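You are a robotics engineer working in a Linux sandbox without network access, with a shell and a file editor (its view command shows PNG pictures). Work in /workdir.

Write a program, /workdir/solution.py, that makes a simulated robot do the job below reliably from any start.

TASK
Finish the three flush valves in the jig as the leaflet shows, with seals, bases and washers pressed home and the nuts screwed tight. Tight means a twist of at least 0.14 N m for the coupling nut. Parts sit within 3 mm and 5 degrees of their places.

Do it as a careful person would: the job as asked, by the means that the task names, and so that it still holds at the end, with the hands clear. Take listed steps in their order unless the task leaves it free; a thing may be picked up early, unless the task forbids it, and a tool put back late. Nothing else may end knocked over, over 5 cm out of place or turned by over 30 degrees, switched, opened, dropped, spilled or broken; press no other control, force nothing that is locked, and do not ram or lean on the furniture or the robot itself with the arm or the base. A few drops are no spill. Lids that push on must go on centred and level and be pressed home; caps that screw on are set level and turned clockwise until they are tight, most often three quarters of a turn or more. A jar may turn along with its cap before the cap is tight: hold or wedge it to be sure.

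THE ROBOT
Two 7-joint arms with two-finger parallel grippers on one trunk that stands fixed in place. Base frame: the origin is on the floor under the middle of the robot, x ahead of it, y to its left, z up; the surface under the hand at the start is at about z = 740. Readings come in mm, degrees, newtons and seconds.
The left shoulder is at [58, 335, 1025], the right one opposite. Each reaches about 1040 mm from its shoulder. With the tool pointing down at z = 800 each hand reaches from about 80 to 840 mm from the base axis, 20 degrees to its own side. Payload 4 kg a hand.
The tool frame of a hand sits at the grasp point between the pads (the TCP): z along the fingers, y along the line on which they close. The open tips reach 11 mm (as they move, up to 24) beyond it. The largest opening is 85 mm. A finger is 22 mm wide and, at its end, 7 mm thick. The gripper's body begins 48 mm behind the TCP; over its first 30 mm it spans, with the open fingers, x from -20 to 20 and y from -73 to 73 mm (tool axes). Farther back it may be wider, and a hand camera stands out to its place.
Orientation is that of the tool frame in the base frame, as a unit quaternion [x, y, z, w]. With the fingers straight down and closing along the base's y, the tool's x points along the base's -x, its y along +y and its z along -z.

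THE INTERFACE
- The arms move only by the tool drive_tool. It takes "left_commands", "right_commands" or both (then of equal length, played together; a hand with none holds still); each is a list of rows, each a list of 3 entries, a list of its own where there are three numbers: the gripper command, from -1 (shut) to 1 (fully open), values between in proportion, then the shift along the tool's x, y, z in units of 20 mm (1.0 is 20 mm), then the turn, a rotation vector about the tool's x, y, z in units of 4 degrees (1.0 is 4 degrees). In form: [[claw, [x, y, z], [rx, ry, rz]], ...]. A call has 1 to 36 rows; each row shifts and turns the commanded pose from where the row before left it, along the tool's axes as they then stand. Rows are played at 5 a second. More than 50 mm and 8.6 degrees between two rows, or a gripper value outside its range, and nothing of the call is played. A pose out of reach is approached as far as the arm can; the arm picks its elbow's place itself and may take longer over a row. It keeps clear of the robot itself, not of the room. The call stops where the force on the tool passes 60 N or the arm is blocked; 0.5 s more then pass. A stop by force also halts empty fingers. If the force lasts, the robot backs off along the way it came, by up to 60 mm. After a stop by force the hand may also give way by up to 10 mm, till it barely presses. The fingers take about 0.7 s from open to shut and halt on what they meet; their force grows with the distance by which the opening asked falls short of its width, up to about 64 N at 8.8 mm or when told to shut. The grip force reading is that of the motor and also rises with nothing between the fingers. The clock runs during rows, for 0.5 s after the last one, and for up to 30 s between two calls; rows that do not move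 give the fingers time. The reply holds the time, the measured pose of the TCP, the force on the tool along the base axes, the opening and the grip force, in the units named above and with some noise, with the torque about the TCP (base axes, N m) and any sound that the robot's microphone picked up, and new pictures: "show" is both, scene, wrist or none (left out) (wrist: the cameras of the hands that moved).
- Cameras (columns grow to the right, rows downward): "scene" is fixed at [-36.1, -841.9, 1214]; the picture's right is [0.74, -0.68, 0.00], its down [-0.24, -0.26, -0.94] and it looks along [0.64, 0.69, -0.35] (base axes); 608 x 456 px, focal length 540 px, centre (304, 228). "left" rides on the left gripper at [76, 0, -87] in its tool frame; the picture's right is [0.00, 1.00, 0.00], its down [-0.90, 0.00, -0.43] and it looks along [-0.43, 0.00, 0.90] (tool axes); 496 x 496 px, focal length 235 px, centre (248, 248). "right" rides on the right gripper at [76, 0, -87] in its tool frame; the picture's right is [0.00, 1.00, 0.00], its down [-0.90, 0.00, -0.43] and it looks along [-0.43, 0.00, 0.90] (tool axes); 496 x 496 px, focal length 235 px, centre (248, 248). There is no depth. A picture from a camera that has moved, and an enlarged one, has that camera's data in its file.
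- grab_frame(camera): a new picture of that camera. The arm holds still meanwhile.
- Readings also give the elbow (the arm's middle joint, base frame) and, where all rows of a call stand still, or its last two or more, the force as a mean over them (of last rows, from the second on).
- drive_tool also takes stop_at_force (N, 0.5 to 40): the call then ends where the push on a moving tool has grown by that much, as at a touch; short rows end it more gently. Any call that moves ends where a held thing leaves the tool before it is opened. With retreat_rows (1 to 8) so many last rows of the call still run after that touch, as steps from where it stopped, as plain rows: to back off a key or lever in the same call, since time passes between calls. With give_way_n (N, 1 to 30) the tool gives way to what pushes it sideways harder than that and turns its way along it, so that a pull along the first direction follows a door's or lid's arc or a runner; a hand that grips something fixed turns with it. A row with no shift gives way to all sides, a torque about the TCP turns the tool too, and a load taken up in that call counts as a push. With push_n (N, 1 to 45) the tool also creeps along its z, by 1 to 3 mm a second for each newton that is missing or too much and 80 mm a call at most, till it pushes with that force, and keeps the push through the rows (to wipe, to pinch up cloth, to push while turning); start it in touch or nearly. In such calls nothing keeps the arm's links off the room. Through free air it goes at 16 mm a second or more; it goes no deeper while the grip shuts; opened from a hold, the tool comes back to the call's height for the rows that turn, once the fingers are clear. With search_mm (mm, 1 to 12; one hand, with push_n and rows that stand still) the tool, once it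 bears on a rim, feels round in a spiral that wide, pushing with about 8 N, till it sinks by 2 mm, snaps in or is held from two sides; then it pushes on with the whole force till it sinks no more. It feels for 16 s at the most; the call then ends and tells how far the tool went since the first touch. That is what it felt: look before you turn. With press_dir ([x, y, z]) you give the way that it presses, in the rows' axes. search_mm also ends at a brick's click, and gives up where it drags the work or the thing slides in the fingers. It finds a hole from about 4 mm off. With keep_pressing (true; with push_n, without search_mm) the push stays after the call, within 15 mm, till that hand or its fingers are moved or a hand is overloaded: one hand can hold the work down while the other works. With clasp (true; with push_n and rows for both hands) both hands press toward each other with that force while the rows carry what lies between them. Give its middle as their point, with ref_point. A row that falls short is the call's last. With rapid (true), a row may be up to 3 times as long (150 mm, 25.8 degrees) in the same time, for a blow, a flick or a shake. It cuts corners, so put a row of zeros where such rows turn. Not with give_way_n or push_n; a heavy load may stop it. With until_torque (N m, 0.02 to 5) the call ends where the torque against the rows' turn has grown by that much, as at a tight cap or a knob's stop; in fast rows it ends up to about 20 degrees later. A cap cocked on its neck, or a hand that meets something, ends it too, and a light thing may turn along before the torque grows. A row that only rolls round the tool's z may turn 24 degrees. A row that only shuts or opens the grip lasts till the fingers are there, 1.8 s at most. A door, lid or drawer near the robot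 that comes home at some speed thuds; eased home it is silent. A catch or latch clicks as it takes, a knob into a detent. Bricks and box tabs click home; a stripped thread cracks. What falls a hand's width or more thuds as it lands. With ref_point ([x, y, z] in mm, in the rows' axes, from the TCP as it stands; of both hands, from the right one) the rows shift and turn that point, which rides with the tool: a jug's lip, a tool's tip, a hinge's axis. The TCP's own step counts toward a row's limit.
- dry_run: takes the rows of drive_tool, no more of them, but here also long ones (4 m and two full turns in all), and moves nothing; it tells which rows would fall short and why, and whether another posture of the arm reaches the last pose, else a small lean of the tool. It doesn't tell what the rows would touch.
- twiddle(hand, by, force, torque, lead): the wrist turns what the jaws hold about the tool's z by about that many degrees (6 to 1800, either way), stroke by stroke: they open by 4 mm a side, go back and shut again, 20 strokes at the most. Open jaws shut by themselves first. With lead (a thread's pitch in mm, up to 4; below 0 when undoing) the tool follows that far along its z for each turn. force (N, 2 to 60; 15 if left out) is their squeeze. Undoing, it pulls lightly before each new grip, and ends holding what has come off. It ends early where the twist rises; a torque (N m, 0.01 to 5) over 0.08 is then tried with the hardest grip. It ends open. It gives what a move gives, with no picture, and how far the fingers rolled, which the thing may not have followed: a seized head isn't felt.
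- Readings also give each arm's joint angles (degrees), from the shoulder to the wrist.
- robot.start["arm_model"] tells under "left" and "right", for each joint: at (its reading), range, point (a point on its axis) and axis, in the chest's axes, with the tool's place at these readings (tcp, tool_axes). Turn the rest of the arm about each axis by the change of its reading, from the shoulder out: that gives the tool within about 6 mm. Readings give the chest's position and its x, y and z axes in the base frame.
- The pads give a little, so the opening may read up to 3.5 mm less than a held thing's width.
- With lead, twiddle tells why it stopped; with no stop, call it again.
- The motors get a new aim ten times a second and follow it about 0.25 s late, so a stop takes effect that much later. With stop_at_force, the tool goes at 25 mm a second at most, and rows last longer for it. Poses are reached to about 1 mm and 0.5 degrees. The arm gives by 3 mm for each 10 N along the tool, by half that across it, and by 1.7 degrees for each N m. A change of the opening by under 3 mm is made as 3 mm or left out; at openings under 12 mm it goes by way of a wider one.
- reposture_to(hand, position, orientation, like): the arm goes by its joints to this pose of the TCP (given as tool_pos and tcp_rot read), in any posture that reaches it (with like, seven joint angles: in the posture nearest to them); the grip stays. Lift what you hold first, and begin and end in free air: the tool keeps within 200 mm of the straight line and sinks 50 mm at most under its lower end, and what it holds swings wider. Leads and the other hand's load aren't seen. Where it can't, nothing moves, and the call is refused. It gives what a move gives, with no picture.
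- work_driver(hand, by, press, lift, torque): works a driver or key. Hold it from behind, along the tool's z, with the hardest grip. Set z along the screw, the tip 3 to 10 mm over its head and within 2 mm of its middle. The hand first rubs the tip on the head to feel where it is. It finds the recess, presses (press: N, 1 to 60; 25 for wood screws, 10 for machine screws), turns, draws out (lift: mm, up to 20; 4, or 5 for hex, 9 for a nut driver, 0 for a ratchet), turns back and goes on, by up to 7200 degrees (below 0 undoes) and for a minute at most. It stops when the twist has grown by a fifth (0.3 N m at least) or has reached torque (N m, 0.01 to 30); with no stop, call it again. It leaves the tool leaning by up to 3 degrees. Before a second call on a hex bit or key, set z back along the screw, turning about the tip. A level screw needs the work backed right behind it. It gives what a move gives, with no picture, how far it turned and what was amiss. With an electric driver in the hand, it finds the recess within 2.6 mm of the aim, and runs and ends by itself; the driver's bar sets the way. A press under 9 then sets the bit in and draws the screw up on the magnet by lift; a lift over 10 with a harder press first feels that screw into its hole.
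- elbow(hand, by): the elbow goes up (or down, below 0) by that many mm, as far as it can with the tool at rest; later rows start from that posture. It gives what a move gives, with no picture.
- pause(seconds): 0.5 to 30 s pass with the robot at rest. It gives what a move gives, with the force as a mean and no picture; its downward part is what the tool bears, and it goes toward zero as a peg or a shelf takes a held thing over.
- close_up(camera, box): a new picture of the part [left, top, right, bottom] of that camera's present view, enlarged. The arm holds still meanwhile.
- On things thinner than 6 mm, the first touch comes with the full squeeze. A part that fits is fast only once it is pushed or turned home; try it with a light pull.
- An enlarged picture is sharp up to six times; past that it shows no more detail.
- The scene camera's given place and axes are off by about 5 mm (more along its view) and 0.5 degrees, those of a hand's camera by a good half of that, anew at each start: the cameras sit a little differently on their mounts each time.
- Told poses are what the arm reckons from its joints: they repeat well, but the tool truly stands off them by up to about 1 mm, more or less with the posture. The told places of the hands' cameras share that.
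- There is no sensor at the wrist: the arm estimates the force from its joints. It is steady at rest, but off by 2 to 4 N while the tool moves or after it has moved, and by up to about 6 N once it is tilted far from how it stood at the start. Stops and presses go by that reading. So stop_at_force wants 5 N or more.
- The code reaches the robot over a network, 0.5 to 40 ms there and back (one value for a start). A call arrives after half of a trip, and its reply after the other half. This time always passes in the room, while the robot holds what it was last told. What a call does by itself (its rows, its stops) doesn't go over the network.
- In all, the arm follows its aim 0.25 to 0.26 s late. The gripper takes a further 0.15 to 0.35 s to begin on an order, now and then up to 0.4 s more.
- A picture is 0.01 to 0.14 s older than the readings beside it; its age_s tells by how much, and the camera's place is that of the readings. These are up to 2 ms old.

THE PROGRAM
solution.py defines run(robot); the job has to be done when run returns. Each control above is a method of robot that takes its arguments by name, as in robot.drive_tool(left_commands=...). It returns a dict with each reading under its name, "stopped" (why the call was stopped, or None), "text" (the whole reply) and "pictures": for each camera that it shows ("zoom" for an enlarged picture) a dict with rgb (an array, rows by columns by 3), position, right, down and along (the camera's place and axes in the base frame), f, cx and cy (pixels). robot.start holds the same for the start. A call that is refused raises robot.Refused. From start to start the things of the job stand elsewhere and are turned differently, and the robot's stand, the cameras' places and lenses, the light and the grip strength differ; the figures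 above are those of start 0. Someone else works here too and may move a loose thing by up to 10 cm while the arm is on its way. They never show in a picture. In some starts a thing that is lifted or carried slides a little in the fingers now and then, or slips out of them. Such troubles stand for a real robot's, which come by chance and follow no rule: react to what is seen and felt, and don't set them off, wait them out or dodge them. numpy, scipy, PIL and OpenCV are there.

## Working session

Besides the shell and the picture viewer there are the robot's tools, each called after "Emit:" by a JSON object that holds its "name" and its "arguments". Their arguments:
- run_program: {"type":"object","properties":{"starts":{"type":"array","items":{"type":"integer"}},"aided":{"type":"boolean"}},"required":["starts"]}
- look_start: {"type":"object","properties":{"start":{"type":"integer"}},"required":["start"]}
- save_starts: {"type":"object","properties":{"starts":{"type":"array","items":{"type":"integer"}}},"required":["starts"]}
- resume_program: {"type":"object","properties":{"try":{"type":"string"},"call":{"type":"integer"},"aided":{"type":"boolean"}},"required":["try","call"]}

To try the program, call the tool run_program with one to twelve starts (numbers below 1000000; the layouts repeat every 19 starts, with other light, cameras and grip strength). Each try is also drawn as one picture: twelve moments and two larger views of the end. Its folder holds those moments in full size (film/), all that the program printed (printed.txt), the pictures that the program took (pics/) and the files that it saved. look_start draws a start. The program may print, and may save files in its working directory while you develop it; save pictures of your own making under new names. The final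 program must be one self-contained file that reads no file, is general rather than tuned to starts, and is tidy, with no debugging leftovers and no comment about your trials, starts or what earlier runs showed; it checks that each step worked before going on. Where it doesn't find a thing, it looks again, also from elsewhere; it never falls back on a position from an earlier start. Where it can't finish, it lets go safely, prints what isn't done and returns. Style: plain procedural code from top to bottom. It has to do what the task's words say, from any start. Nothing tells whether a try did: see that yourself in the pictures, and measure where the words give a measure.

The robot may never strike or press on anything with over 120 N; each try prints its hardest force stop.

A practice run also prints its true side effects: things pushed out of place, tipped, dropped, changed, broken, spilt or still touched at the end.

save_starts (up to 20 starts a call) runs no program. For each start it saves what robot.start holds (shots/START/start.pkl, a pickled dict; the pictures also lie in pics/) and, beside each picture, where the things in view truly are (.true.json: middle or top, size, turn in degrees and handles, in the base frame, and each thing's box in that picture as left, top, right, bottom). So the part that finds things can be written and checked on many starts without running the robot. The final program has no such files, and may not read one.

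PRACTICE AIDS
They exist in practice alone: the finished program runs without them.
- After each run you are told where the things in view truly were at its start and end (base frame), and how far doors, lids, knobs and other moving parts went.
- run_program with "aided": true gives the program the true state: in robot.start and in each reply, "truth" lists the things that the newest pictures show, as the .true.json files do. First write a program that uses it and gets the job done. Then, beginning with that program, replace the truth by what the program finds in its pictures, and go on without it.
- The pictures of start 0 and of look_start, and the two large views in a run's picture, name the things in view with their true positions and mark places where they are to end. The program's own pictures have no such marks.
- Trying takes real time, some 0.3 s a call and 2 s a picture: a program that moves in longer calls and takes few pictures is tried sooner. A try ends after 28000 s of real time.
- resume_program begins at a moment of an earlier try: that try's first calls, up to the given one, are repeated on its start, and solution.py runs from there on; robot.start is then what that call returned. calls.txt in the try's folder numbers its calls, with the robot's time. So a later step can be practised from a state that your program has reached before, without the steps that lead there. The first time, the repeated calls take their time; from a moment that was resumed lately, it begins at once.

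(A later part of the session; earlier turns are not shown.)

Emit:
{"name": "run_program", "arguments": {"starts": [13,16,17,18,19,23,25,27,28,40,41,42], "aided": true}}

```text
start 13: the program ran to its end; ended at 1478 s after 816 calls; force stops 0; side effects: none; picture: runs/038_start13/film.png
truly, at the start (base frame, mm): unsealed flush valve middle [549.0, 485.0, 776.0], turned -91.0 degrees; unsealed flush valve middle [561.0, 374.0, 776.0], turned -88.0 degrees; unsealed flush valve middle [573.0, 263.0, 776.0], turned -85.0 degrees; orange seal middle [389.0, -222.0, 761.0], turned -89.0 degrees; valve base middle [598.0, -215.0, 782.0], turned -87.0 degrees; rubber washer middle [479.0, -220.0, 759.0], turned -89.0 degrees; coupling nut middle [773.0, 20.0, 750.0], turned -81.0 degrees; orange seal middle [391.0, -330.0, 761.0], turned -89.0 degrees; valve base middle [420.0, -68.0, 782.0], turned 65.0 degrees; rubber washer middle [481.0, -328.0, 759.0], turned -89.0 degrees; coupling nut middle [612.0, -352.0, 750.0], turned -85.0 degrees; orange seal middle [393.0, -438.0, 761.0], turned -89.0 degrees; valve base middle [720.0, -392.0, 782.0], turned 138.0 degrees; rubber washer middle [483.0, -436.0, 759.0], turned -89.0 degrees; coupling nut middle [602.0, -487.0, 750.0], turned 104.0 degrees; seal board middle [436.0, -329.0, 752.0], turned -89.0 degrees
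truly, at the end (base frame, mm): unsealed flush valve middle [599.0, 135.0, 910.0], turned -179.0 degrees; unsealed flush valve middle [600.0, 30.0, 909.0], turned -179.0 degrees; unsealed flush valve middle [600.0, -75.0, 909.0], turned -179.0 degrees; orange seal middle [600.0, 134.0, 987.0], turned -3.0 degrees; valve base middle [600.0, 29.0, 1003.0], turned -98.0 degrees; rubber washer middle [600.0, 134.0, 999.0], turned -147.0 degrees; coupling nut middle [601.0, -76.0, 1042.0], turned -111.0 degrees; orange seal middle [600.0, 29.0, 987.0], turned 175.0 degrees; valve base middle [600.0, 134.0, 1003.0], turned 57.0 degrees; rubber washer middle [600.0, 29.0, 999.0], turned -157.0 degrees; coupling nut middle [601.0, 29.0, 1042.0], turned -73.0 degrees; valve base middle [601.0, -76.0, 1003.0], turned 136.0 degrees; rubber washer middle [601.0, -76.0, 999.0], turned -151.0 degrees; coupling nut middle [600.0, 134.0, 1043.0], turned 123.0 degrees; seal board middle [438.0, -329.0, 752.0], turned -89.0 degrees; unsealed valve stem middle [599.0, 135.0, 896.0], slid to -0.5 (shut 0.0, open -32.0)
truly, parts that move: unsealed valve stem slides from 0 (shut) to -32 (open) mm: -0 at the start, -32 to -0 on the way, -0.5 at the end
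steps done 18 real 2456 s

start 16: the program ran to its end; ended at 1446 s after 799 calls; force stops 0; side effects: none; picture: runs/038_start16/film.png
truly, at the start (base frame, mm): unsealed flush valve middle [599.0, 485.0, 776.0], turned -91.0 degrees; unsealed flush valve middle [611.0, 374.0, 776.0], turned -88.0 degrees; unsealed flush valve middle [623.0, 263.0, 776.0], turned -85.0 degrees; orange seal middle [434.0, -217.0, 761.0], turned -89.0 degrees; valve base middle [685.0, -253.0, 782.0], turned 117.0 degrees; rubber washer middle [524.0, -215.0, 759.0], turned -89.0 degrees; coupling nut middle [457.0, -69.0, 750.0], turned -179.0 degrees; orange seal middle [436.0, -325.0, 761.0], turned -89.0 degrees; valve base middle [820.0, -273.0, 782.0], turned 102.0 degrees; rubber washer middle [526.0, -323.0, 759.0], turned -89.0 degrees; coupling nut middle [553.0, 29.0, 750.0], turned -22.0 degrees; orange seal middle [438.0, -433.0, 761.0], turned -89.0 degrees; valve base middle [739.0, -542.0, 782.0], turned -141.0 degrees; rubber washer middle [528.0, -431.0, 759.0], turned -89.0 degrees; coupling nut middle [720.0, -400.0, 750.0], turned -114.0 degrees; seal board middle [481.0, -324.0, 752.0], turned -89.0 degrees
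truly, at the end (base frame, mm): unsealed flush valve middle [650.0, 135.0, 909.0], turned -179.0 degrees; unsealed flush valve middle [650.0, 30.0, 909.0], turned 179.0 degrees; unsealed flush valve middle [649.0, -75.0, 910.0], turned -180.0 degrees; valve base middle [651.0, 134.0, 1003.0], turned 118.0 degrees; rubber washer middle [651.0, 134.0, 999.0], turned -137.0 degrees; coupling nut middle [651.0, 30.0, 1042.0], turned -159.0 degrees; valve base middle [650.0, 30.0, 1003.0], turned 100.0 degrees; rubber washer middle [650.0, 30.0, 999.0], turned -149.0 degrees; coupling nut middle [650.0, -76.0, 1043.0], turned -2.0 degrees; valve base middle [650.0, -76.0, 1003.0], turned -143.0 degrees; rubber washer middle [650.0, -76.0, 999.0], turned -146.0 degrees; coupling nut middle [651.0, 134.0, 1042.0], turned -94.0 degrees; seal board middle [481.0, -324.0, 752.0], turned -89.0 degrees; unsealed valve stem middle [650.0, 135.0, 897.0], slid to -0.3 (shut 0.0, open -32.0)
truly, parts that move: unsealed valve stem slides from 0 (shut) to -32 (open) mm: -0 at the start, -32 to -0 on the way, -0.3 at the end
steps done 18 real 2356 s

start 17: the program ran to its end; ended at 1540 s after 837 calls; force stops 0; side effects: none; picture: runs/038_start17/film.png
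truly, at the start (base frame, mm): unsealed flush valve middle [499.0, 485.0, 776.0], turned -91.0 degrees; unsealed flush valve middle [511.0, 374.0, 776.0], turned -88.0 degrees; unsealed flush valve middle [523.0, 263.0, 776.0], turned -85.0 degrees; orange seal middle [340.0, -226.0, 761.0], turned -92.0 degrees; valve base middle [733.0, -143.0, 782.0], turned -108.0 degrees; rubber washer middle [430.0, -229.0, 759.0], turned -92.0 degrees; coupling nut middle [564.0, -207.0, 750.0], turned 37.0 degrees; orange seal middle [336.0, -334.0, 761.0], turned -92.0 degrees; valve base middle [761.0, -334.0, 782.0], turned -163.0 degrees; rubber washer middle [426.0, -337.0, 759.0], turned -92.0 degrees; coupling nut middle [411.0, -35.0, 750.0], turned 174.0 degrees; orange seal middle [332.0, -442.0, 761.0], turned -92.0 degrees; valve base middle [602.0, -342.0, 782.0], turned 80.0 degrees; rubber washer middle [422.0, -445.0, 759.0], turned -92.0 degrees; coupling nut middle [803.0, -470.0, 750.0], turned 99.0 degrees; unsealed valve stem middle [511.0, 262.0, 775.0], slid to -0.0 (shut 0.0, open -32.0)
truly, at the end (base frame, mm): unsealed flush valve middle [550.0, 135.0, 909.0], turned -179.0 degrees; unsealed flush valve middle [549.0, 30.0, 909.0], turned 180.0 degrees; unsealed flush valve middle [550.0, -75.0, 909.0], turned -180.0 degrees; valve base middle [550.0, 135.0, 1003.0], turned -107.0 degrees; rubber washer middle [550.0, 30.0, 999.0], turned -157.0 degrees; coupling nut middle [550.0, 30.0, 1042.0], turned 52.0 degrees; valve base middle [550.0, -75.0, 1003.0], turned -168.0 degrees; rubber washer middle [550.0, 135.0, 999.0], turned -145.0 degrees; coupling nut middle [550.0, -75.0, 1042.0], turned -162.0 degrees; valve base middle [550.0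, 30.0, 1003.0], turned 74.0 degrees; rubber washer middle [550.0, -75.0, 999.0], turned -154.0 degrees; coupling nut middle [550.0, 135.0, 1042.0], turned 120.0 degrees; seal board middle [381.0, -335.0, 752.0], turned -92.0 degrees; unsealed valve stem middle [550.0, 135.0, 896.0], slid to -0.4 (shut 0.0, open -32.0); unsealed valve stem middle [550.0, -75.0, 896.0], slid to -0.4 (shut 0.0, open -32.0)
truly, parts that move: unsealed valve stem slides from 0 (shut) to -32 (open) mm: -0 at the start, -32 to -0 on the way, -0.4 at the end
Trouble: the base is not where it was seen
Trouble: the washer cannot be made out in the right hand
steps done 18 real 2429 s

start 18: the program ran to its end; ended at 1453 s after 793 calls; force stops 0; side effects: none; picture: runs/038_start18/film.png
truly, at the start (base frame, mm): unsealed flush valve middle [499.0, 485.0, 776.0], turned -91.0 degrees; unsealed flush valve middle [511.0, 374.0, 776.0], turned -88.0 degrees; unsealed flush valve middle [523.0, 263.0, 776.0], turned -85.0 degrees; orange seal middle [334.0, -172.0, 761.0], turned -91.0 degrees; valve base middle [787.0, -239.0, 782.0], turned -108.0 degrees; rubber washer middle [424.0, -174.0, 759.0], turned -91.0 degrees; coupling nut middle [719.0, -16.0, 750.0], turned -47.0 degrees; orange seal middle [332.0, -280.0, 761.0], turned -91.0 degrees; valve base middle [600.0, -309.0, 782.0], turned -71.0 degrees; rubber washer middle [422.0, -282.0, 759.0], turned -91.0 degrees; coupling nut middle [682.0, -164.0, 750.0], turned 20.0 degrees; orange seal middle [330.0, -388.0, 761.0], turned -91.0 degrees; valve base middle [735.0, -371.0, 782.0], turned -134.0 degrees; rubber washer middle [420.0, -390.0, 759.0], turned -91.0 degrees; coupling nut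 middle [467.0, -520.0, 750.0], turned 92.0 degrees; seal board middle [377.0, -281.0, 752.0], turned -91.0 degrees
truly, at the end (base frame, mm): unsealed flush valve middle [549.0, 135.0, 910.0], turned -179.0 degrees; unsealed flush valve middle [550.0, 30.0, 909.0], turned 179.0 degrees; unsealed flush valve middle [549.0, -75.0, 910.0], turned -179.0 degrees; valve base middle [550.0, 135.0, 1003.0], turned -109.0 degrees; rubber washer middle [550.0, 135.0, 999.0], turned -163.0 degrees; coupling nut middle [550.0, -74.0, 1043.0], turned -56.0 degrees; valve base middle [550.0, 31.0, 1003.0], turned -75.0 degrees; rubber washer middle [550.0, 31.0, 999.0], turned -156.0 degrees; coupling nut middle [550.0, 31.0, 1042.0], turned 27.0 degrees; valve base middle [550.0, -74.0, 1003.0], turned -132.0 degrees; rubber washer middle [550.0, -74.0, 999.0], turned -144.0 degrees; coupling nut middle [550.0, 135.0, 1043.0], turned 111.0 degrees; unsealed valve stem middle [549.0, 135.0, 897.0], slid to -0.4 (shut 0.0, open -32.0); seal board middle [377.0, -281.0, 752.0], turned -91.0 degrees; unsealed valve stem middle [548.0, -75.0, 897.0], slid to -0.5 (shut 0.0, open -32.0)
truly, parts that move: unsealed valve stem slides from 0 (shut) to -32 (open) mm: -0 at the start, -32 to 0.1 on the way, -0.5 at the end
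steps done 18 real 2376 s

start 19: the program ran to its end; ended at 1423 s after 819 calls; force stops 0; side effects: none; picture: runs/038_start19/film.png
truly, at the start (base frame, mm): unsealed flush valve middle [599.0, 535.0, 776.0], turned -91.0 degrees; unsealed flush valve middle [611.0, 424.0, 776.0], turned -88.0 degrees; unsealed flush valve middle [623.0, 313.0, 776.0], turned -85.0 degrees; orange seal middle [432.0, -150.0, 761.0], turned -91.0 degrees; valve base middle [846.0, -28.0, 782.0], turned 122.0 degrees; rubber washer middle [522.0, -152.0, 759.0], turned -91.0 degrees; coupling nut middle [529.0, 158.0, 750.0], turned 70.0 degrees; orange seal middle [430.0, -258.0, 761.0], turned -91.0 degrees; valve base middle [655.0, -130.0, 782.0], turned 51.0 degrees; rubber washer middle [520.0, -260.0, 759.0], turned -91.0 degrees; coupling nut middle [758.0, -272.0, 750.0], turned -45.0 degrees; orange seal middle [427.0, -366.0, 761.0], turned -91.0 degrees; valve base middle [805.0, -440.0, 782.0], turned -133.0 degrees; rubber washer middle [517.0, -368.0, 759.0], turned -91.0 degrees; coupling nut middle [627.0, -425.0, 750.0], turned -103.0 degrees; seal board middle [475.0, -259.0, 752.0], turned -91.0 degrees
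truly, at the end (base frame, mm): unsealed flush valve middle [649.0, 185.0, 910.0], turned 179.0 degrees; unsealed flush valve middle [649.0, 80.0, 910.0], turned 179.0 degrees; unsealed flush valve middle [649.0, -25.0, 910.0], turned -179.0 degrees; valve base middle [650.0, 185.0, 1003.0], turned 115.0 degrees; rubber washer middle [650.0, 185.0, 999.0], turned -136.0 degrees; coupling nut middle [651.0, -27.0, 1043.0], turned 92.0 degrees; valve base middle [650.0, 79.0, 1003.0], turned 33.0 degrees; rubber washer middle [650.0, 79.0, 999.0], turned -156.0 degrees; coupling nut middle [650.0, 79.0, 1043.0], turned -33.0 degrees; valve base middle [650.0, -26.0, 1003.0], turned -130.0 degrees; rubber washer middle [650.0, -26.0, 999.0], turned -144.0 degrees; coupling nut middle [651.0, 185.0, 1043.0], turned -92.0 degrees; unsealed valve stem middle [648.0, 185.0, 897.0], slid to -0.5 (shut 0.0, open -32.0); seal board middle [475.0, -259.0, 752.0], turned -91.0 degrees
truly, parts that move: unsealed valve stem slides from 0 (shut) to -32 (open) mm: -0 at the start, -32 to -0 on the way, -0.5 at the end
steps done 18 real 2345 s

start 23: the program ran to its end; ended at 1509 s after 838 calls; force stops 0; side effects: none; picture: runs/038_start23/film.png
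truly, at the start (base frame, mm): unsealed flush valve middle [549.0, 535.0, 776.0], turned -91.0 degrees; unsealed flush valve middle [561.0, 424.0, 776.0], turned -88.0 degrees; unsealed flush valve middle [573.0, 313.0, 776.0], turned -85.0 degrees; orange seal middle [374.0, -183.0, 761.0], turned -88.0 degrees; valve base middle [814.0, 46.0, 782.0], turned -87.0 degrees; rubber washer middle [464.0, -180.0, 759.0], turned -88.0 degrees; coupling nut middle [472.0, -74.0, 750.0], turned -34.0 degrees; orange seal middle [378.0, -291.0, 761.0], turned -88.0 degrees; valve base middle [689.0, -178.0, 782.0], turned -104.0 degrees; rubber washer middle [468.0, -288.0, 759.0], turned -88.0 degrees; coupling nut middle [562.0, -300.0, 750.0], turned -66.0 degrees; orange seal middle [382.0, -399.0, 761.0], turned -88.0 degrees; valve base middle [528.0, -498.0, 782.0], turned 88.0 degrees; rubber washer middle [472.0, -396.0, 759.0], turned -88.0 degrees; coupling nut middle [686.0, -359.0, 750.0], turned -137.0 degrees; unsealed valve stem middle [561.0, 312.0, 775.0], slid to -0.0 (shut 0.0, open -32.0)
truly, at the end (base frame, mm): unsealed flush valve middle [600.0, 185.0, 909.0], turned -179.0 degrees; unsealed flush valve middle [600.0, 80.0, 909.0], turned -178.0 degrees; unsealed flush valve middle [599.0, -25.0, 910.0], turned 180.0 degrees; orange seal middle [600.0, 185.0, 987.0], turned -4.0 degrees; valve base middle [600.0, 185.0, 1003.0], turned -96.0 degrees; rubber washer middle [600.0, 185.0, 999.0], turned -136.0 degrees; coupling nut middle [600.0, -26.0, 1043.0], turned -19.0 degrees; orange seal middle [600.0, 81.0, 987.0], turned 169.0 degrees; valve base middle [600.0, 81.0, 1003.0], turned -104.0 degrees; rubber washer middle [600.0, 81.0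, 999.0], turned -146.0 degrees; coupling nut middle [601.0, 81.0, 1042.0], turned -53.0 degrees; orange seal middle [600.0, -25.0, 987.0], turned -145.0 degrees; valve base middle [600.0, -25.0, 1003.0], turned 81.0 degrees; rubber washer middle [600.0, -25.0, 999.0], turned -154.0 degrees; coupling nut middle [601.0, 185.0, 1042.0], turned -119.0 degrees; unsealed valve stem middle [599.0, 185.0, 896.0], slid to -0.4 (shut 0.0, open -32.0)
truly, parts that move: unsealed valve stem slides from 0 (shut) to -32 (open) mm: -0 at the start, -32 to -0 on the way, -0.4 at the end
steps done 18 real 2400 s

start 25: the program ran to its end; ended at 1449 s after 809 calls; force stops 0; side effects: none; picture: runs/038_start25/film.png
truly, at the start (base frame, mm): unsealed flush valve middle [499.0, 585.0, 776.0], turned -91.0 degrees; unsealed flush valve middle [511.0, 474.0, 776.0], turned -88.0 degrees; unsealed flush valve middle [523.0, 363.0, 776.0], turned -85.0 degrees; orange seal middle [350.0, -102.0, 761.0], turned -90.0 degrees; valve base middle [719.0, 92.0, 782.0], turned 177.0 degrees; rubber washer middle [440.0, -102.0, 759.0], turned -90.0 degrees; coupling nut middle [440.0, 118.0, 750.0], turned 30.0 degrees; orange seal middle [350.0, -210.0, 761.0], turned -90.0 degrees; valve base middle [587.0, -227.0, 782.0], turned -79.0 degrees; rubber washer middle [440.0, -210.0, 759.0], turned -90.0 degrees; coupling nut middle [600.0, -104.0, 750.0], turned 82.0 degrees; orange seal middle [350.0, -318.0, 761.0], turned -90.0 degrees; valve base middle [550.0, -364.0, 782.0], turned -101.0 degrees; rubber washer middle [440.0, -318.0, 759.0], turned -90.0 degrees; coupling nut middle [447.0, -437.0, 750.0], turned -133.0 degrees; seal board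 middle [395.0, -210.0, 752.0], turned -90.0 degrees
truly, at the end (base frame, mm): unsealed flush valve middle [549.0, 235.0, 910.0], turned -180.0 degrees; unsealed flush valve middle [550.0, 130.0, 909.0], turned 180.0 degrees; unsealed flush valve middle [550.0, 25.0, 909.0], turned 179.0 degrees; valve base middle [549.0, 235.0, 1003.0], turned 156.0 degrees; coupling nut middle [551.0, 26.0, 1042.0], turned 50.0 degrees; valve base middle [550.0, 130.0, 1003.0], turned -89.0 degrees; rubber washer middle [550.0, 130.0, 999.0], turned -156.0 degrees; coupling nut middle [550.0, 130.0, 1042.0], turned 65.0 degrees; valve base middle [551.0, 25.0, 1003.0], turned -104.0 degrees; rubber washer middle [551.0, 25.0, 999.0], turned -149.0 degrees; coupling nut middle [549.0, 235.0, 1043.0], turned -149.0 degrees; unsealed valve stem middle [549.0, 235.0, 896.0], slid to -0.5 (shut 0.0, open -32.0); unsealed valve stem middle [550.0, 130.0, 896.0], slid to -0.4 (shut 0.0, open -32.0); seal board middle [395.0, -210.0, 752.0], turned -90.0 degrees; leaflet middle [772.0, 462.0, 873.0], turned -80.0 degrees
truly, parts that move: unsealed valve stem slides from 0 (shut) to -32 (open) mm: -0 at the start, -32 to 0.1 on the way, -0.4 at the end
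Trouble: the right hand was stopped short
steps done 18 real 2411 s

start 27: the program ran to its end; ended at 1403 s after 784 calls; force stops 0; side effects: none; picture: runs/038_start27/film.png
truly, at the start (base frame, mm): unsealed flush valve middle [549.0, 435.0, 776.0], turned -91.0 degrees; unsealed flush valve middle [561.0, 324.0, 776.0], turned -88.0 degrees; unsealed flush valve middle [573.0, 213.0, 776.0], turned -85.0 degrees; orange seal middle [380.0, -160.0, 761.0], turned -86.0 degrees; valve base middle [775.0, -181.0, 782.0], turned 157.0 degrees; rubber washer middle [470.0, -153.0, 759.0], turned -86.0 degrees; coupling nut middle [766.0, -17.0, 750.0], turned -5.0 degrees; orange seal middle [388.0, -268.0, 761.0], turned -86.0 degrees; valve base middle [727.0, -312.0, 782.0], turned -15.0 degrees; rubber washer middle [478.0, -261.0, 759.0], turned -86.0 degrees; coupling nut middle [629.0, -260.0, 750.0], turned 163.0 degrees; orange seal middle [396.0, -376.0, 761.0], turned -86.0 degrees; valve base middle [768.0, -438.0, 782.0], turned -86.0 degrees; rubber washer middle [486.0, -369.0, 759.0], turned -86.0 degrees; coupling nut middle [776.0, -578.0, 750.0], turned -153.0 degrees; seal board middle [433.0, -265.0, 752.0], turned -86.0 degrees
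truly, at the end (base frame, mm): unsealed flush valve middle [599.0, 85.0, 910.0], turned -179.0 degrees; unsealed flush valve middle [599.0, -20.0, 910.0], turned -179.0 degrees; unsealed flush valve middle [600.0, -125.0, 909.0], turned -179.0 degrees; valve base middle [601.0, 85.0, 1003.0], turned 155.0 degrees; rubber washer middle [601.0, 85.0, 999.0], turned -148.0 degrees; coupling nut middle [599.0, -20.0, 1043.0], turned -34.0 degrees; valve base middle [599.0, -20.0, 1003.0], turned -14.0 degrees; rubber washer middle [599.0, -20.0, 999.0], turned -146.0 degrees; coupling nut middle [601.0, 85.0, 1043.0], turned -136.0 degrees; seal board middle [433.0, -264.0, 752.0], turned -86.0 degrees; unsealed valve stem middle [600.0, -125.0, 896.0], slid to -0.3 (shut 0.0, open -32.0); unsealed valve stem middle [599.0, 85.0, 897.0], slid to -0.4 (shut 0.0, open -32.0)
truly, parts that move: unsealed valve stem slides from 0 (shut) to -32 (open) mm: -0 at the start, -32 to 0.1 on the way, -0.4 at the end
steps done 18 real 2289 s

start 28: the program ran to its end; ended at 2145 s after 1056 calls; force stops 0; side effects: vj nut2 is still touched; picture: runs/038_start28/film.png
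truly, at the start (base frame, mm): unsealed flush valve middle [449.0, 585.0, 776.0], turned -91.0 degrees; unsealed flush valve middle [461.0, 474.0, 776.0], turned -88.0 degrees; unsealed flush valve middle [473.0, 363.0, 776.0], turned -85.0 degrees; orange seal middle [287.0, -132.0, 761.0], turned -88.0 degrees; valve base middle [656.0, 59.0, 782.0], turned -107.0 degrees; rubber washer middle [377.0, -128.0, 759.0], turned -88.0 degrees; coupling nut middle [379.0, 10.0, 750.0], turned -27.0 degrees; orange seal middle [291.0, -240.0, 761.0], turned -88.0 degrees; valve base middle [661.0, -149.0, 782.0], turned 125.0 degrees; rubber washer middle [381.0, -236.0, 759.0], turned -88.0 degrees; coupling nut middle [544.0, -94.0, 750.0], turned -63.0 degrees; orange seal middle [295.0, -347.0, 761.0], turned -88.0 degrees; valve base middle [523.0, -331.0, 782.0], turned -22.0 degrees; rubber washer middle [385.0, -344.0, 759.0], turned -88.0 degrees; coupling nut middle [747.0, -252.0, 750.0], turned 6.0 degrees; unsealed valve stem middle [461.0, 362.0, 775.0], slid to -0.0 (shut 0.0, open -32.0)
truly, at the end (base frame, mm): 
truly, parts that move: unsealed valve stem slides from 0 (shut) to -32 (open) mm: -0 at the start, -32 to 0.9 on the way, -0.3 at the end
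Trouble: the nut on the middle valve does not get tight
Trouble: the nut on the middle valve does not get tight
Trouble: the nut on the middle valve does not get tight
Trouble: the nut on the middle valve does not get tight
Trouble: the nut on the middle valve does not get tight
CRASH Trouble('giving up') attempt
steps done 14 real 3855 s

start 40: the program ran to its end; ended at 1514 s after 828 calls; force stops 0; side effects: none; picture: runs/038_start40/film.png
truly, at the start (base frame, mm): unsealed flush valve middle [549.0, 485.0, 776.0], turned -91.0 degrees; unsealed flush valve middle [561.0, 374.0, 776.0], turned -88.0 degrees; unsealed flush valve middle [573.0, 263.0, 776.0], turned -85.0 degrees; orange seal middle [397.0, -168.0, 761.0], turned -92.0 degrees; valve base middle [799.0, -305.0, 782.0], turned 17.0 degrees; rubber washer middle [486.0, -172.0, 759.0], turned -92.0 degrees; coupling nut middle [464.0, -61.0, 750.0], turned -73.0 degrees; orange seal middle [392.0, -276.0, 761.0], turned -92.0 degrees; valve base middle [861.0, -89.0, 782.0], turned -179.0 degrees; rubber washer middle [482.0, -280.0, 759.0], turned -92.0 degrees; coupling nut middle [587.0, -240.0, 750.0], turned 35.0 degrees; orange seal middle [388.0, -384.0, 761.0], turned -92.0 degrees; valve base middle [693.0, -483.0, 782.0], turned 68.0 degrees; rubber washer middle [477.0, -388.0, 759.0], turned -92.0 degrees; coupling nut middle [530.0, -527.0, 750.0], turned 65.0 degrees; seal board middle [437.0, -278.0, 752.0], turned -92.0 degrees
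truly, at the end (base frame, mm): unsealed flush valve middle [599.0, 135.0, 910.0], turned -180.0 degrees; unsealed flush valve middle [600.0, 30.0, 909.0], turned 179.0 degrees; unsealed flush valve middle [600.0, -75.0, 909.0], turned 180.0 degrees; orange seal middle [600.0, 135.0, 987.0], turned -17.0 degrees; valve base middle [601.0, 30.0, 1003.0], turned 18.0 degrees; rubber washer middle [601.0, 30.0, 999.0], turned -147.0 degrees; coupling nut middle [599.0, -75.0, 1042.0], turned -46.0 degrees; orange seal middle [601.0, 30.0, 987.0], turned 171.0 degrees; valve base middle [600.0, 135.0, 1003.0], turned 179.0 degrees; rubber washer middle [600.0, 135.0, 999.0], turned -147.0 degrees; coupling nut middle [601.0, 30.0, 1042.0], turned 53.0 degrees; valve base middle [599.0, -75.0, 1003.0], turned 63.0 degrees; rubber washer middle [599.0, -75.0, 999.0], turned -152.0 degrees; coupling nut middle [600.0, 135.0, 1043.0], turned 82.0 degrees; seal board middle [437.0, -278.0, 752.0], turned -92.0 degrees; unsealed valve stem middle [599.0, 135.0, 896.0], slid to -0.4 (shut 0.0, open -32.0)
truly, parts that move: unsealed valve stem slides from 0 (shut) to -32 (open) mm: -0 at the start, -32 to -0 on the way, -0.4 at the end
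Trouble: the base is not where it was seen
Trouble: the washer cannot be made out in the right hand
steps done 18 real 2390 s

start 41: the program ran to its end; ended at 1436 s after 762 calls; force stops 0; side effects: none; picture: runs/038_start41/film.png
truly, at the start (base frame, mm): unsealed flush valve middle [449.0, 485.0, 776.0], turned -91.0 degrees; unsealed flush valve middle [461.0, 374.0, 776.0], turned -88.0 degrees; unsealed flush valve middle [473.0, 263.0, 776.0], turned -85.0 degrees; orange seal middle [296.0, -160.0, 761.0], turned -93.0 degrees; valve base middle [620.0, -61.0, 782.0], turned 29.0 degrees; rubber washer middle [386.0, -165.0, 759.0], turned -93.0 degrees; coupling nut middle [324.0, -16.0, 750.0], turned 51.0 degrees; orange seal middle [291.0, -268.0, 761.0], turned -93.0 degrees; valve base middle [620.0, -222.0, 782.0], turned 22.0 degrees; rubber washer middle [381.0, -272.0, 759.0], turned -93.0 degrees; coupling nut middle [509.0, -203.0, 750.0], turned 75.0 degrees; orange seal middle [285.0, -376.0, 761.0], turned -93.0 degrees; valve base middle [662.0, -362.0, 782.0], turned -34.0 degrees; rubber washer middle [375.0, -380.0, 759.0], turned -93.0 degrees; coupling nut middle [535.0, -400.0, 750.0], turned 104.0 degrees; unsealed valve stem middle [461.0, 262.0, 775.0], slid to -0.0 (shut 0.0, open -32.0)
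truly, at the end (base frame, mm): unsealed flush valve middle [500.0, 135.0, 909.0], turned 179.0 degrees; valve base middle [501.0, 135.0, 1003.0], turned -84.0 degrees; rubber washer middle [501.0, 135.0, 999.0], turned -177.0 degrees; coupling nut middle [501.0, 30.0, 1042.0], turned 72.0 degrees; coupling nut middle [501.0, 135.0, 1042.0], turned 120.0 degrees; unsealed valve stem middle [500.0, 135.0, 896.0], slid to -0.3 (shut 0.0, open -32.0); seal board middle [336.0, -270.0, 752.0], turned -93.0 degrees; unsealed valve stem middle [500.0, -75.0, 896.0], slid to -0.3 (shut 0.0, open -32.0); leaflet middle [761.0, 428.0, 873.0], turned -97.0 degrees
truly, parts that move: unsealed valve stem slides from 0 (shut) to -32 (open) mm: -0 at the start, -32 to -0 on the way, -0.3 at the end
steps done 18 real 2242 s

start 42: the program ran to its end; ended at 1512 s after 858 calls; force stops 0; side effects: none; picture: runs/038_start42/film.png
truly, at the start (base frame, mm): unsealed flush valve middle [549.0, 535.0, 776.0], turned -91.0 degrees; unsealed flush valve middle [561.0, 424.0, 776.0], turned -88.0 degrees; unsealed flush valve middle [573.0, 313.0, 776.0], turned -85.0 degrees; orange seal middle [374.0, -183.0, 761.0], turned -88.0 degrees; valve base middle [814.0, 46.0, 782.0], turned -87.0 degrees; rubber washer middle [464.0, -180.0, 759.0], turned -88.0 degrees; coupling nut middle [472.0, -74.0, 750.0], turned -34.0 degrees; orange seal middle [378.0, -291.0, 761.0], turned -88.0 degrees; valve base middle [689.0, -178.0, 782.0], turned -104.0 degrees; rubber washer middle [468.0, -288.0, 759.0], turned -88.0 degrees; coupling nut middle [562.0, -300.0, 750.0], turned -66.0 degrees; orange seal middle [382.0, -399.0, 761.0], turned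 -88.0 degrees; valve base middle [528.0, -498.0, 782.0], turned 88.0 degrees; rubber washer middle [472.0, -396.0, 759.0], turned -88.0 degrees; coupling nut middle [686.0, -359.0, 750.0], turned -137.0 degrees; seal board middle [423.0, -289.0, 752.0], turned -88.0 degrees
truly, at the end (base frame, mm): unsealed flush valve middle [600.0, 185.0, 909.0], turned -180.0 degrees; unsealed flush valve middle [600.0, 80.0, 909.0], turned -179.0 degrees; unsealed flush valve middle [600.0, -25.0, 909.0], turned 180.0 degrees; valve base middle [600.0, 185.0, 1003.0], turned -108.0 degrees; coupling nut middle [599.0, -24.0, 1042.0], turned -15.0 degrees; valve base middle [599.0, 80.0, 1003.0], turned -107.0 degrees; rubber washer middle [599.0, 80.0, 999.0], turned -149.0 degrees; coupling nut middle [599.0, 81.0, 1042.0], turned -55.0 degrees; valve base middle [599.0, -25.0, 1003.0], turned 84.0 degrees; rubber washer middle [599.0, -25.0, 999.0], turned -152.0 degrees; coupling nut middle [600.0, 185.0, 1042.0], turned -129.0 degrees; unsealed valve stem middle [600.0, 185.0, 896.0], slid to -0.4 (shut 0.0, open -32.0); seal board middle [423.0, -289.0, 752.0], turned -88.0 degrees; unsealed valve stem middle [600.0, 80.0, 896.0], slid to -0.3 (shut 0.0, open -32.0)
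truly, parts that move: unsealed valve stem slides from 0 (shut) to -32 (open) mm: -0 at the start, -32 to 0.4 on the way, -0.3 at the end
Trouble: the nut is not where it was seen
steps done 18 real 2389 s
```

```bash
cd /workdir && ls && wc -l src/*.py && cat mk.sh lg.sh && ls runs | tail -30
```

```text
__pycache__
c1.py
c2.py
c3.py
c4.py
c5.py
c6.py
c7.py
c8.py
e1.py
e2.py
e3.py
e4.py
ed.py
empty.py
fit0.py
holds.py
lg.sh
lib0.py
mk.sh
mont.py
off.py
p1.py
pics
reg.py
runs
shots
solution.py
src
start0
t.py
t1.py
t10.py
t2.py
t3.py
t4.py
t5.py
t6.py
t7.py
t8.py
t9.py
tmp
truth.py
util.py
x1.py
x10.py
x11.py
x2.py
x3.py
x4.py
x5.py
x6.py
x7.py
x8.py
x9.py
x_a.py
x_once.py
x_t.py
xc.py
  144 src/a_head.py
  167 src/b_arm.py
  187 src/c_move.py
  243 src/d_see.py
  281 src/e_find.py
  595 src/f_steps.py
  105 src/z_debug.py
 1722 total
#!/bin/bash
# ./mk.sh [state.pkl] [extra files]
cat src/[a-x]_*.py src/z_debug.py > solution.py
for f in "$@"; do
  case $f in
    *.pkl) python3 -c "import sys,zlib,base64;print('STATE=%r'%base64.b64encode(zlib.compress(open('$f','rb').read())))" >> solution.py;;
    *) cat $f >> solution.py;;
  esac
done
python3 -m py_compile solution.py
#!/bin/bash
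# lg.sh RUN FROMCALL TOCALL
grep -v "\]  far \|  plan \|stock \|leans " runs/$1/log.txt | awk -F'[][|]' -v a=${2:-0} -v b=${3:-99999} '{if($2+0>=a && $2+0<=b)print}' | sed -e 's/aim- \[[^]]*\] //' -e 's/ q \[.*//' -e 's/|[0-9]*\]/]/' -e 's/  */ /g' -e 's/\[ /[/g' -e 's/ \]/]/g' | sed -e "s/; the commanded.*got//" -e "s/the force on the tool changed by as much as was asked/touch/" | cut -c1-${4:-200}
034_start1
035_start0
035_start14
035_start6
035_start9
036_start1
036_start10
036_start11
036_start12
036_start14
036_start15
036_start2
036_start3
036_start4
036_start5
036_start7
036_start8
037_start10
038_start13
038_start16
038_start17
038_start18
038_start19
038_start23
038_start25
038_start27
038_start28
038_start40
038_start41
038_start42
```

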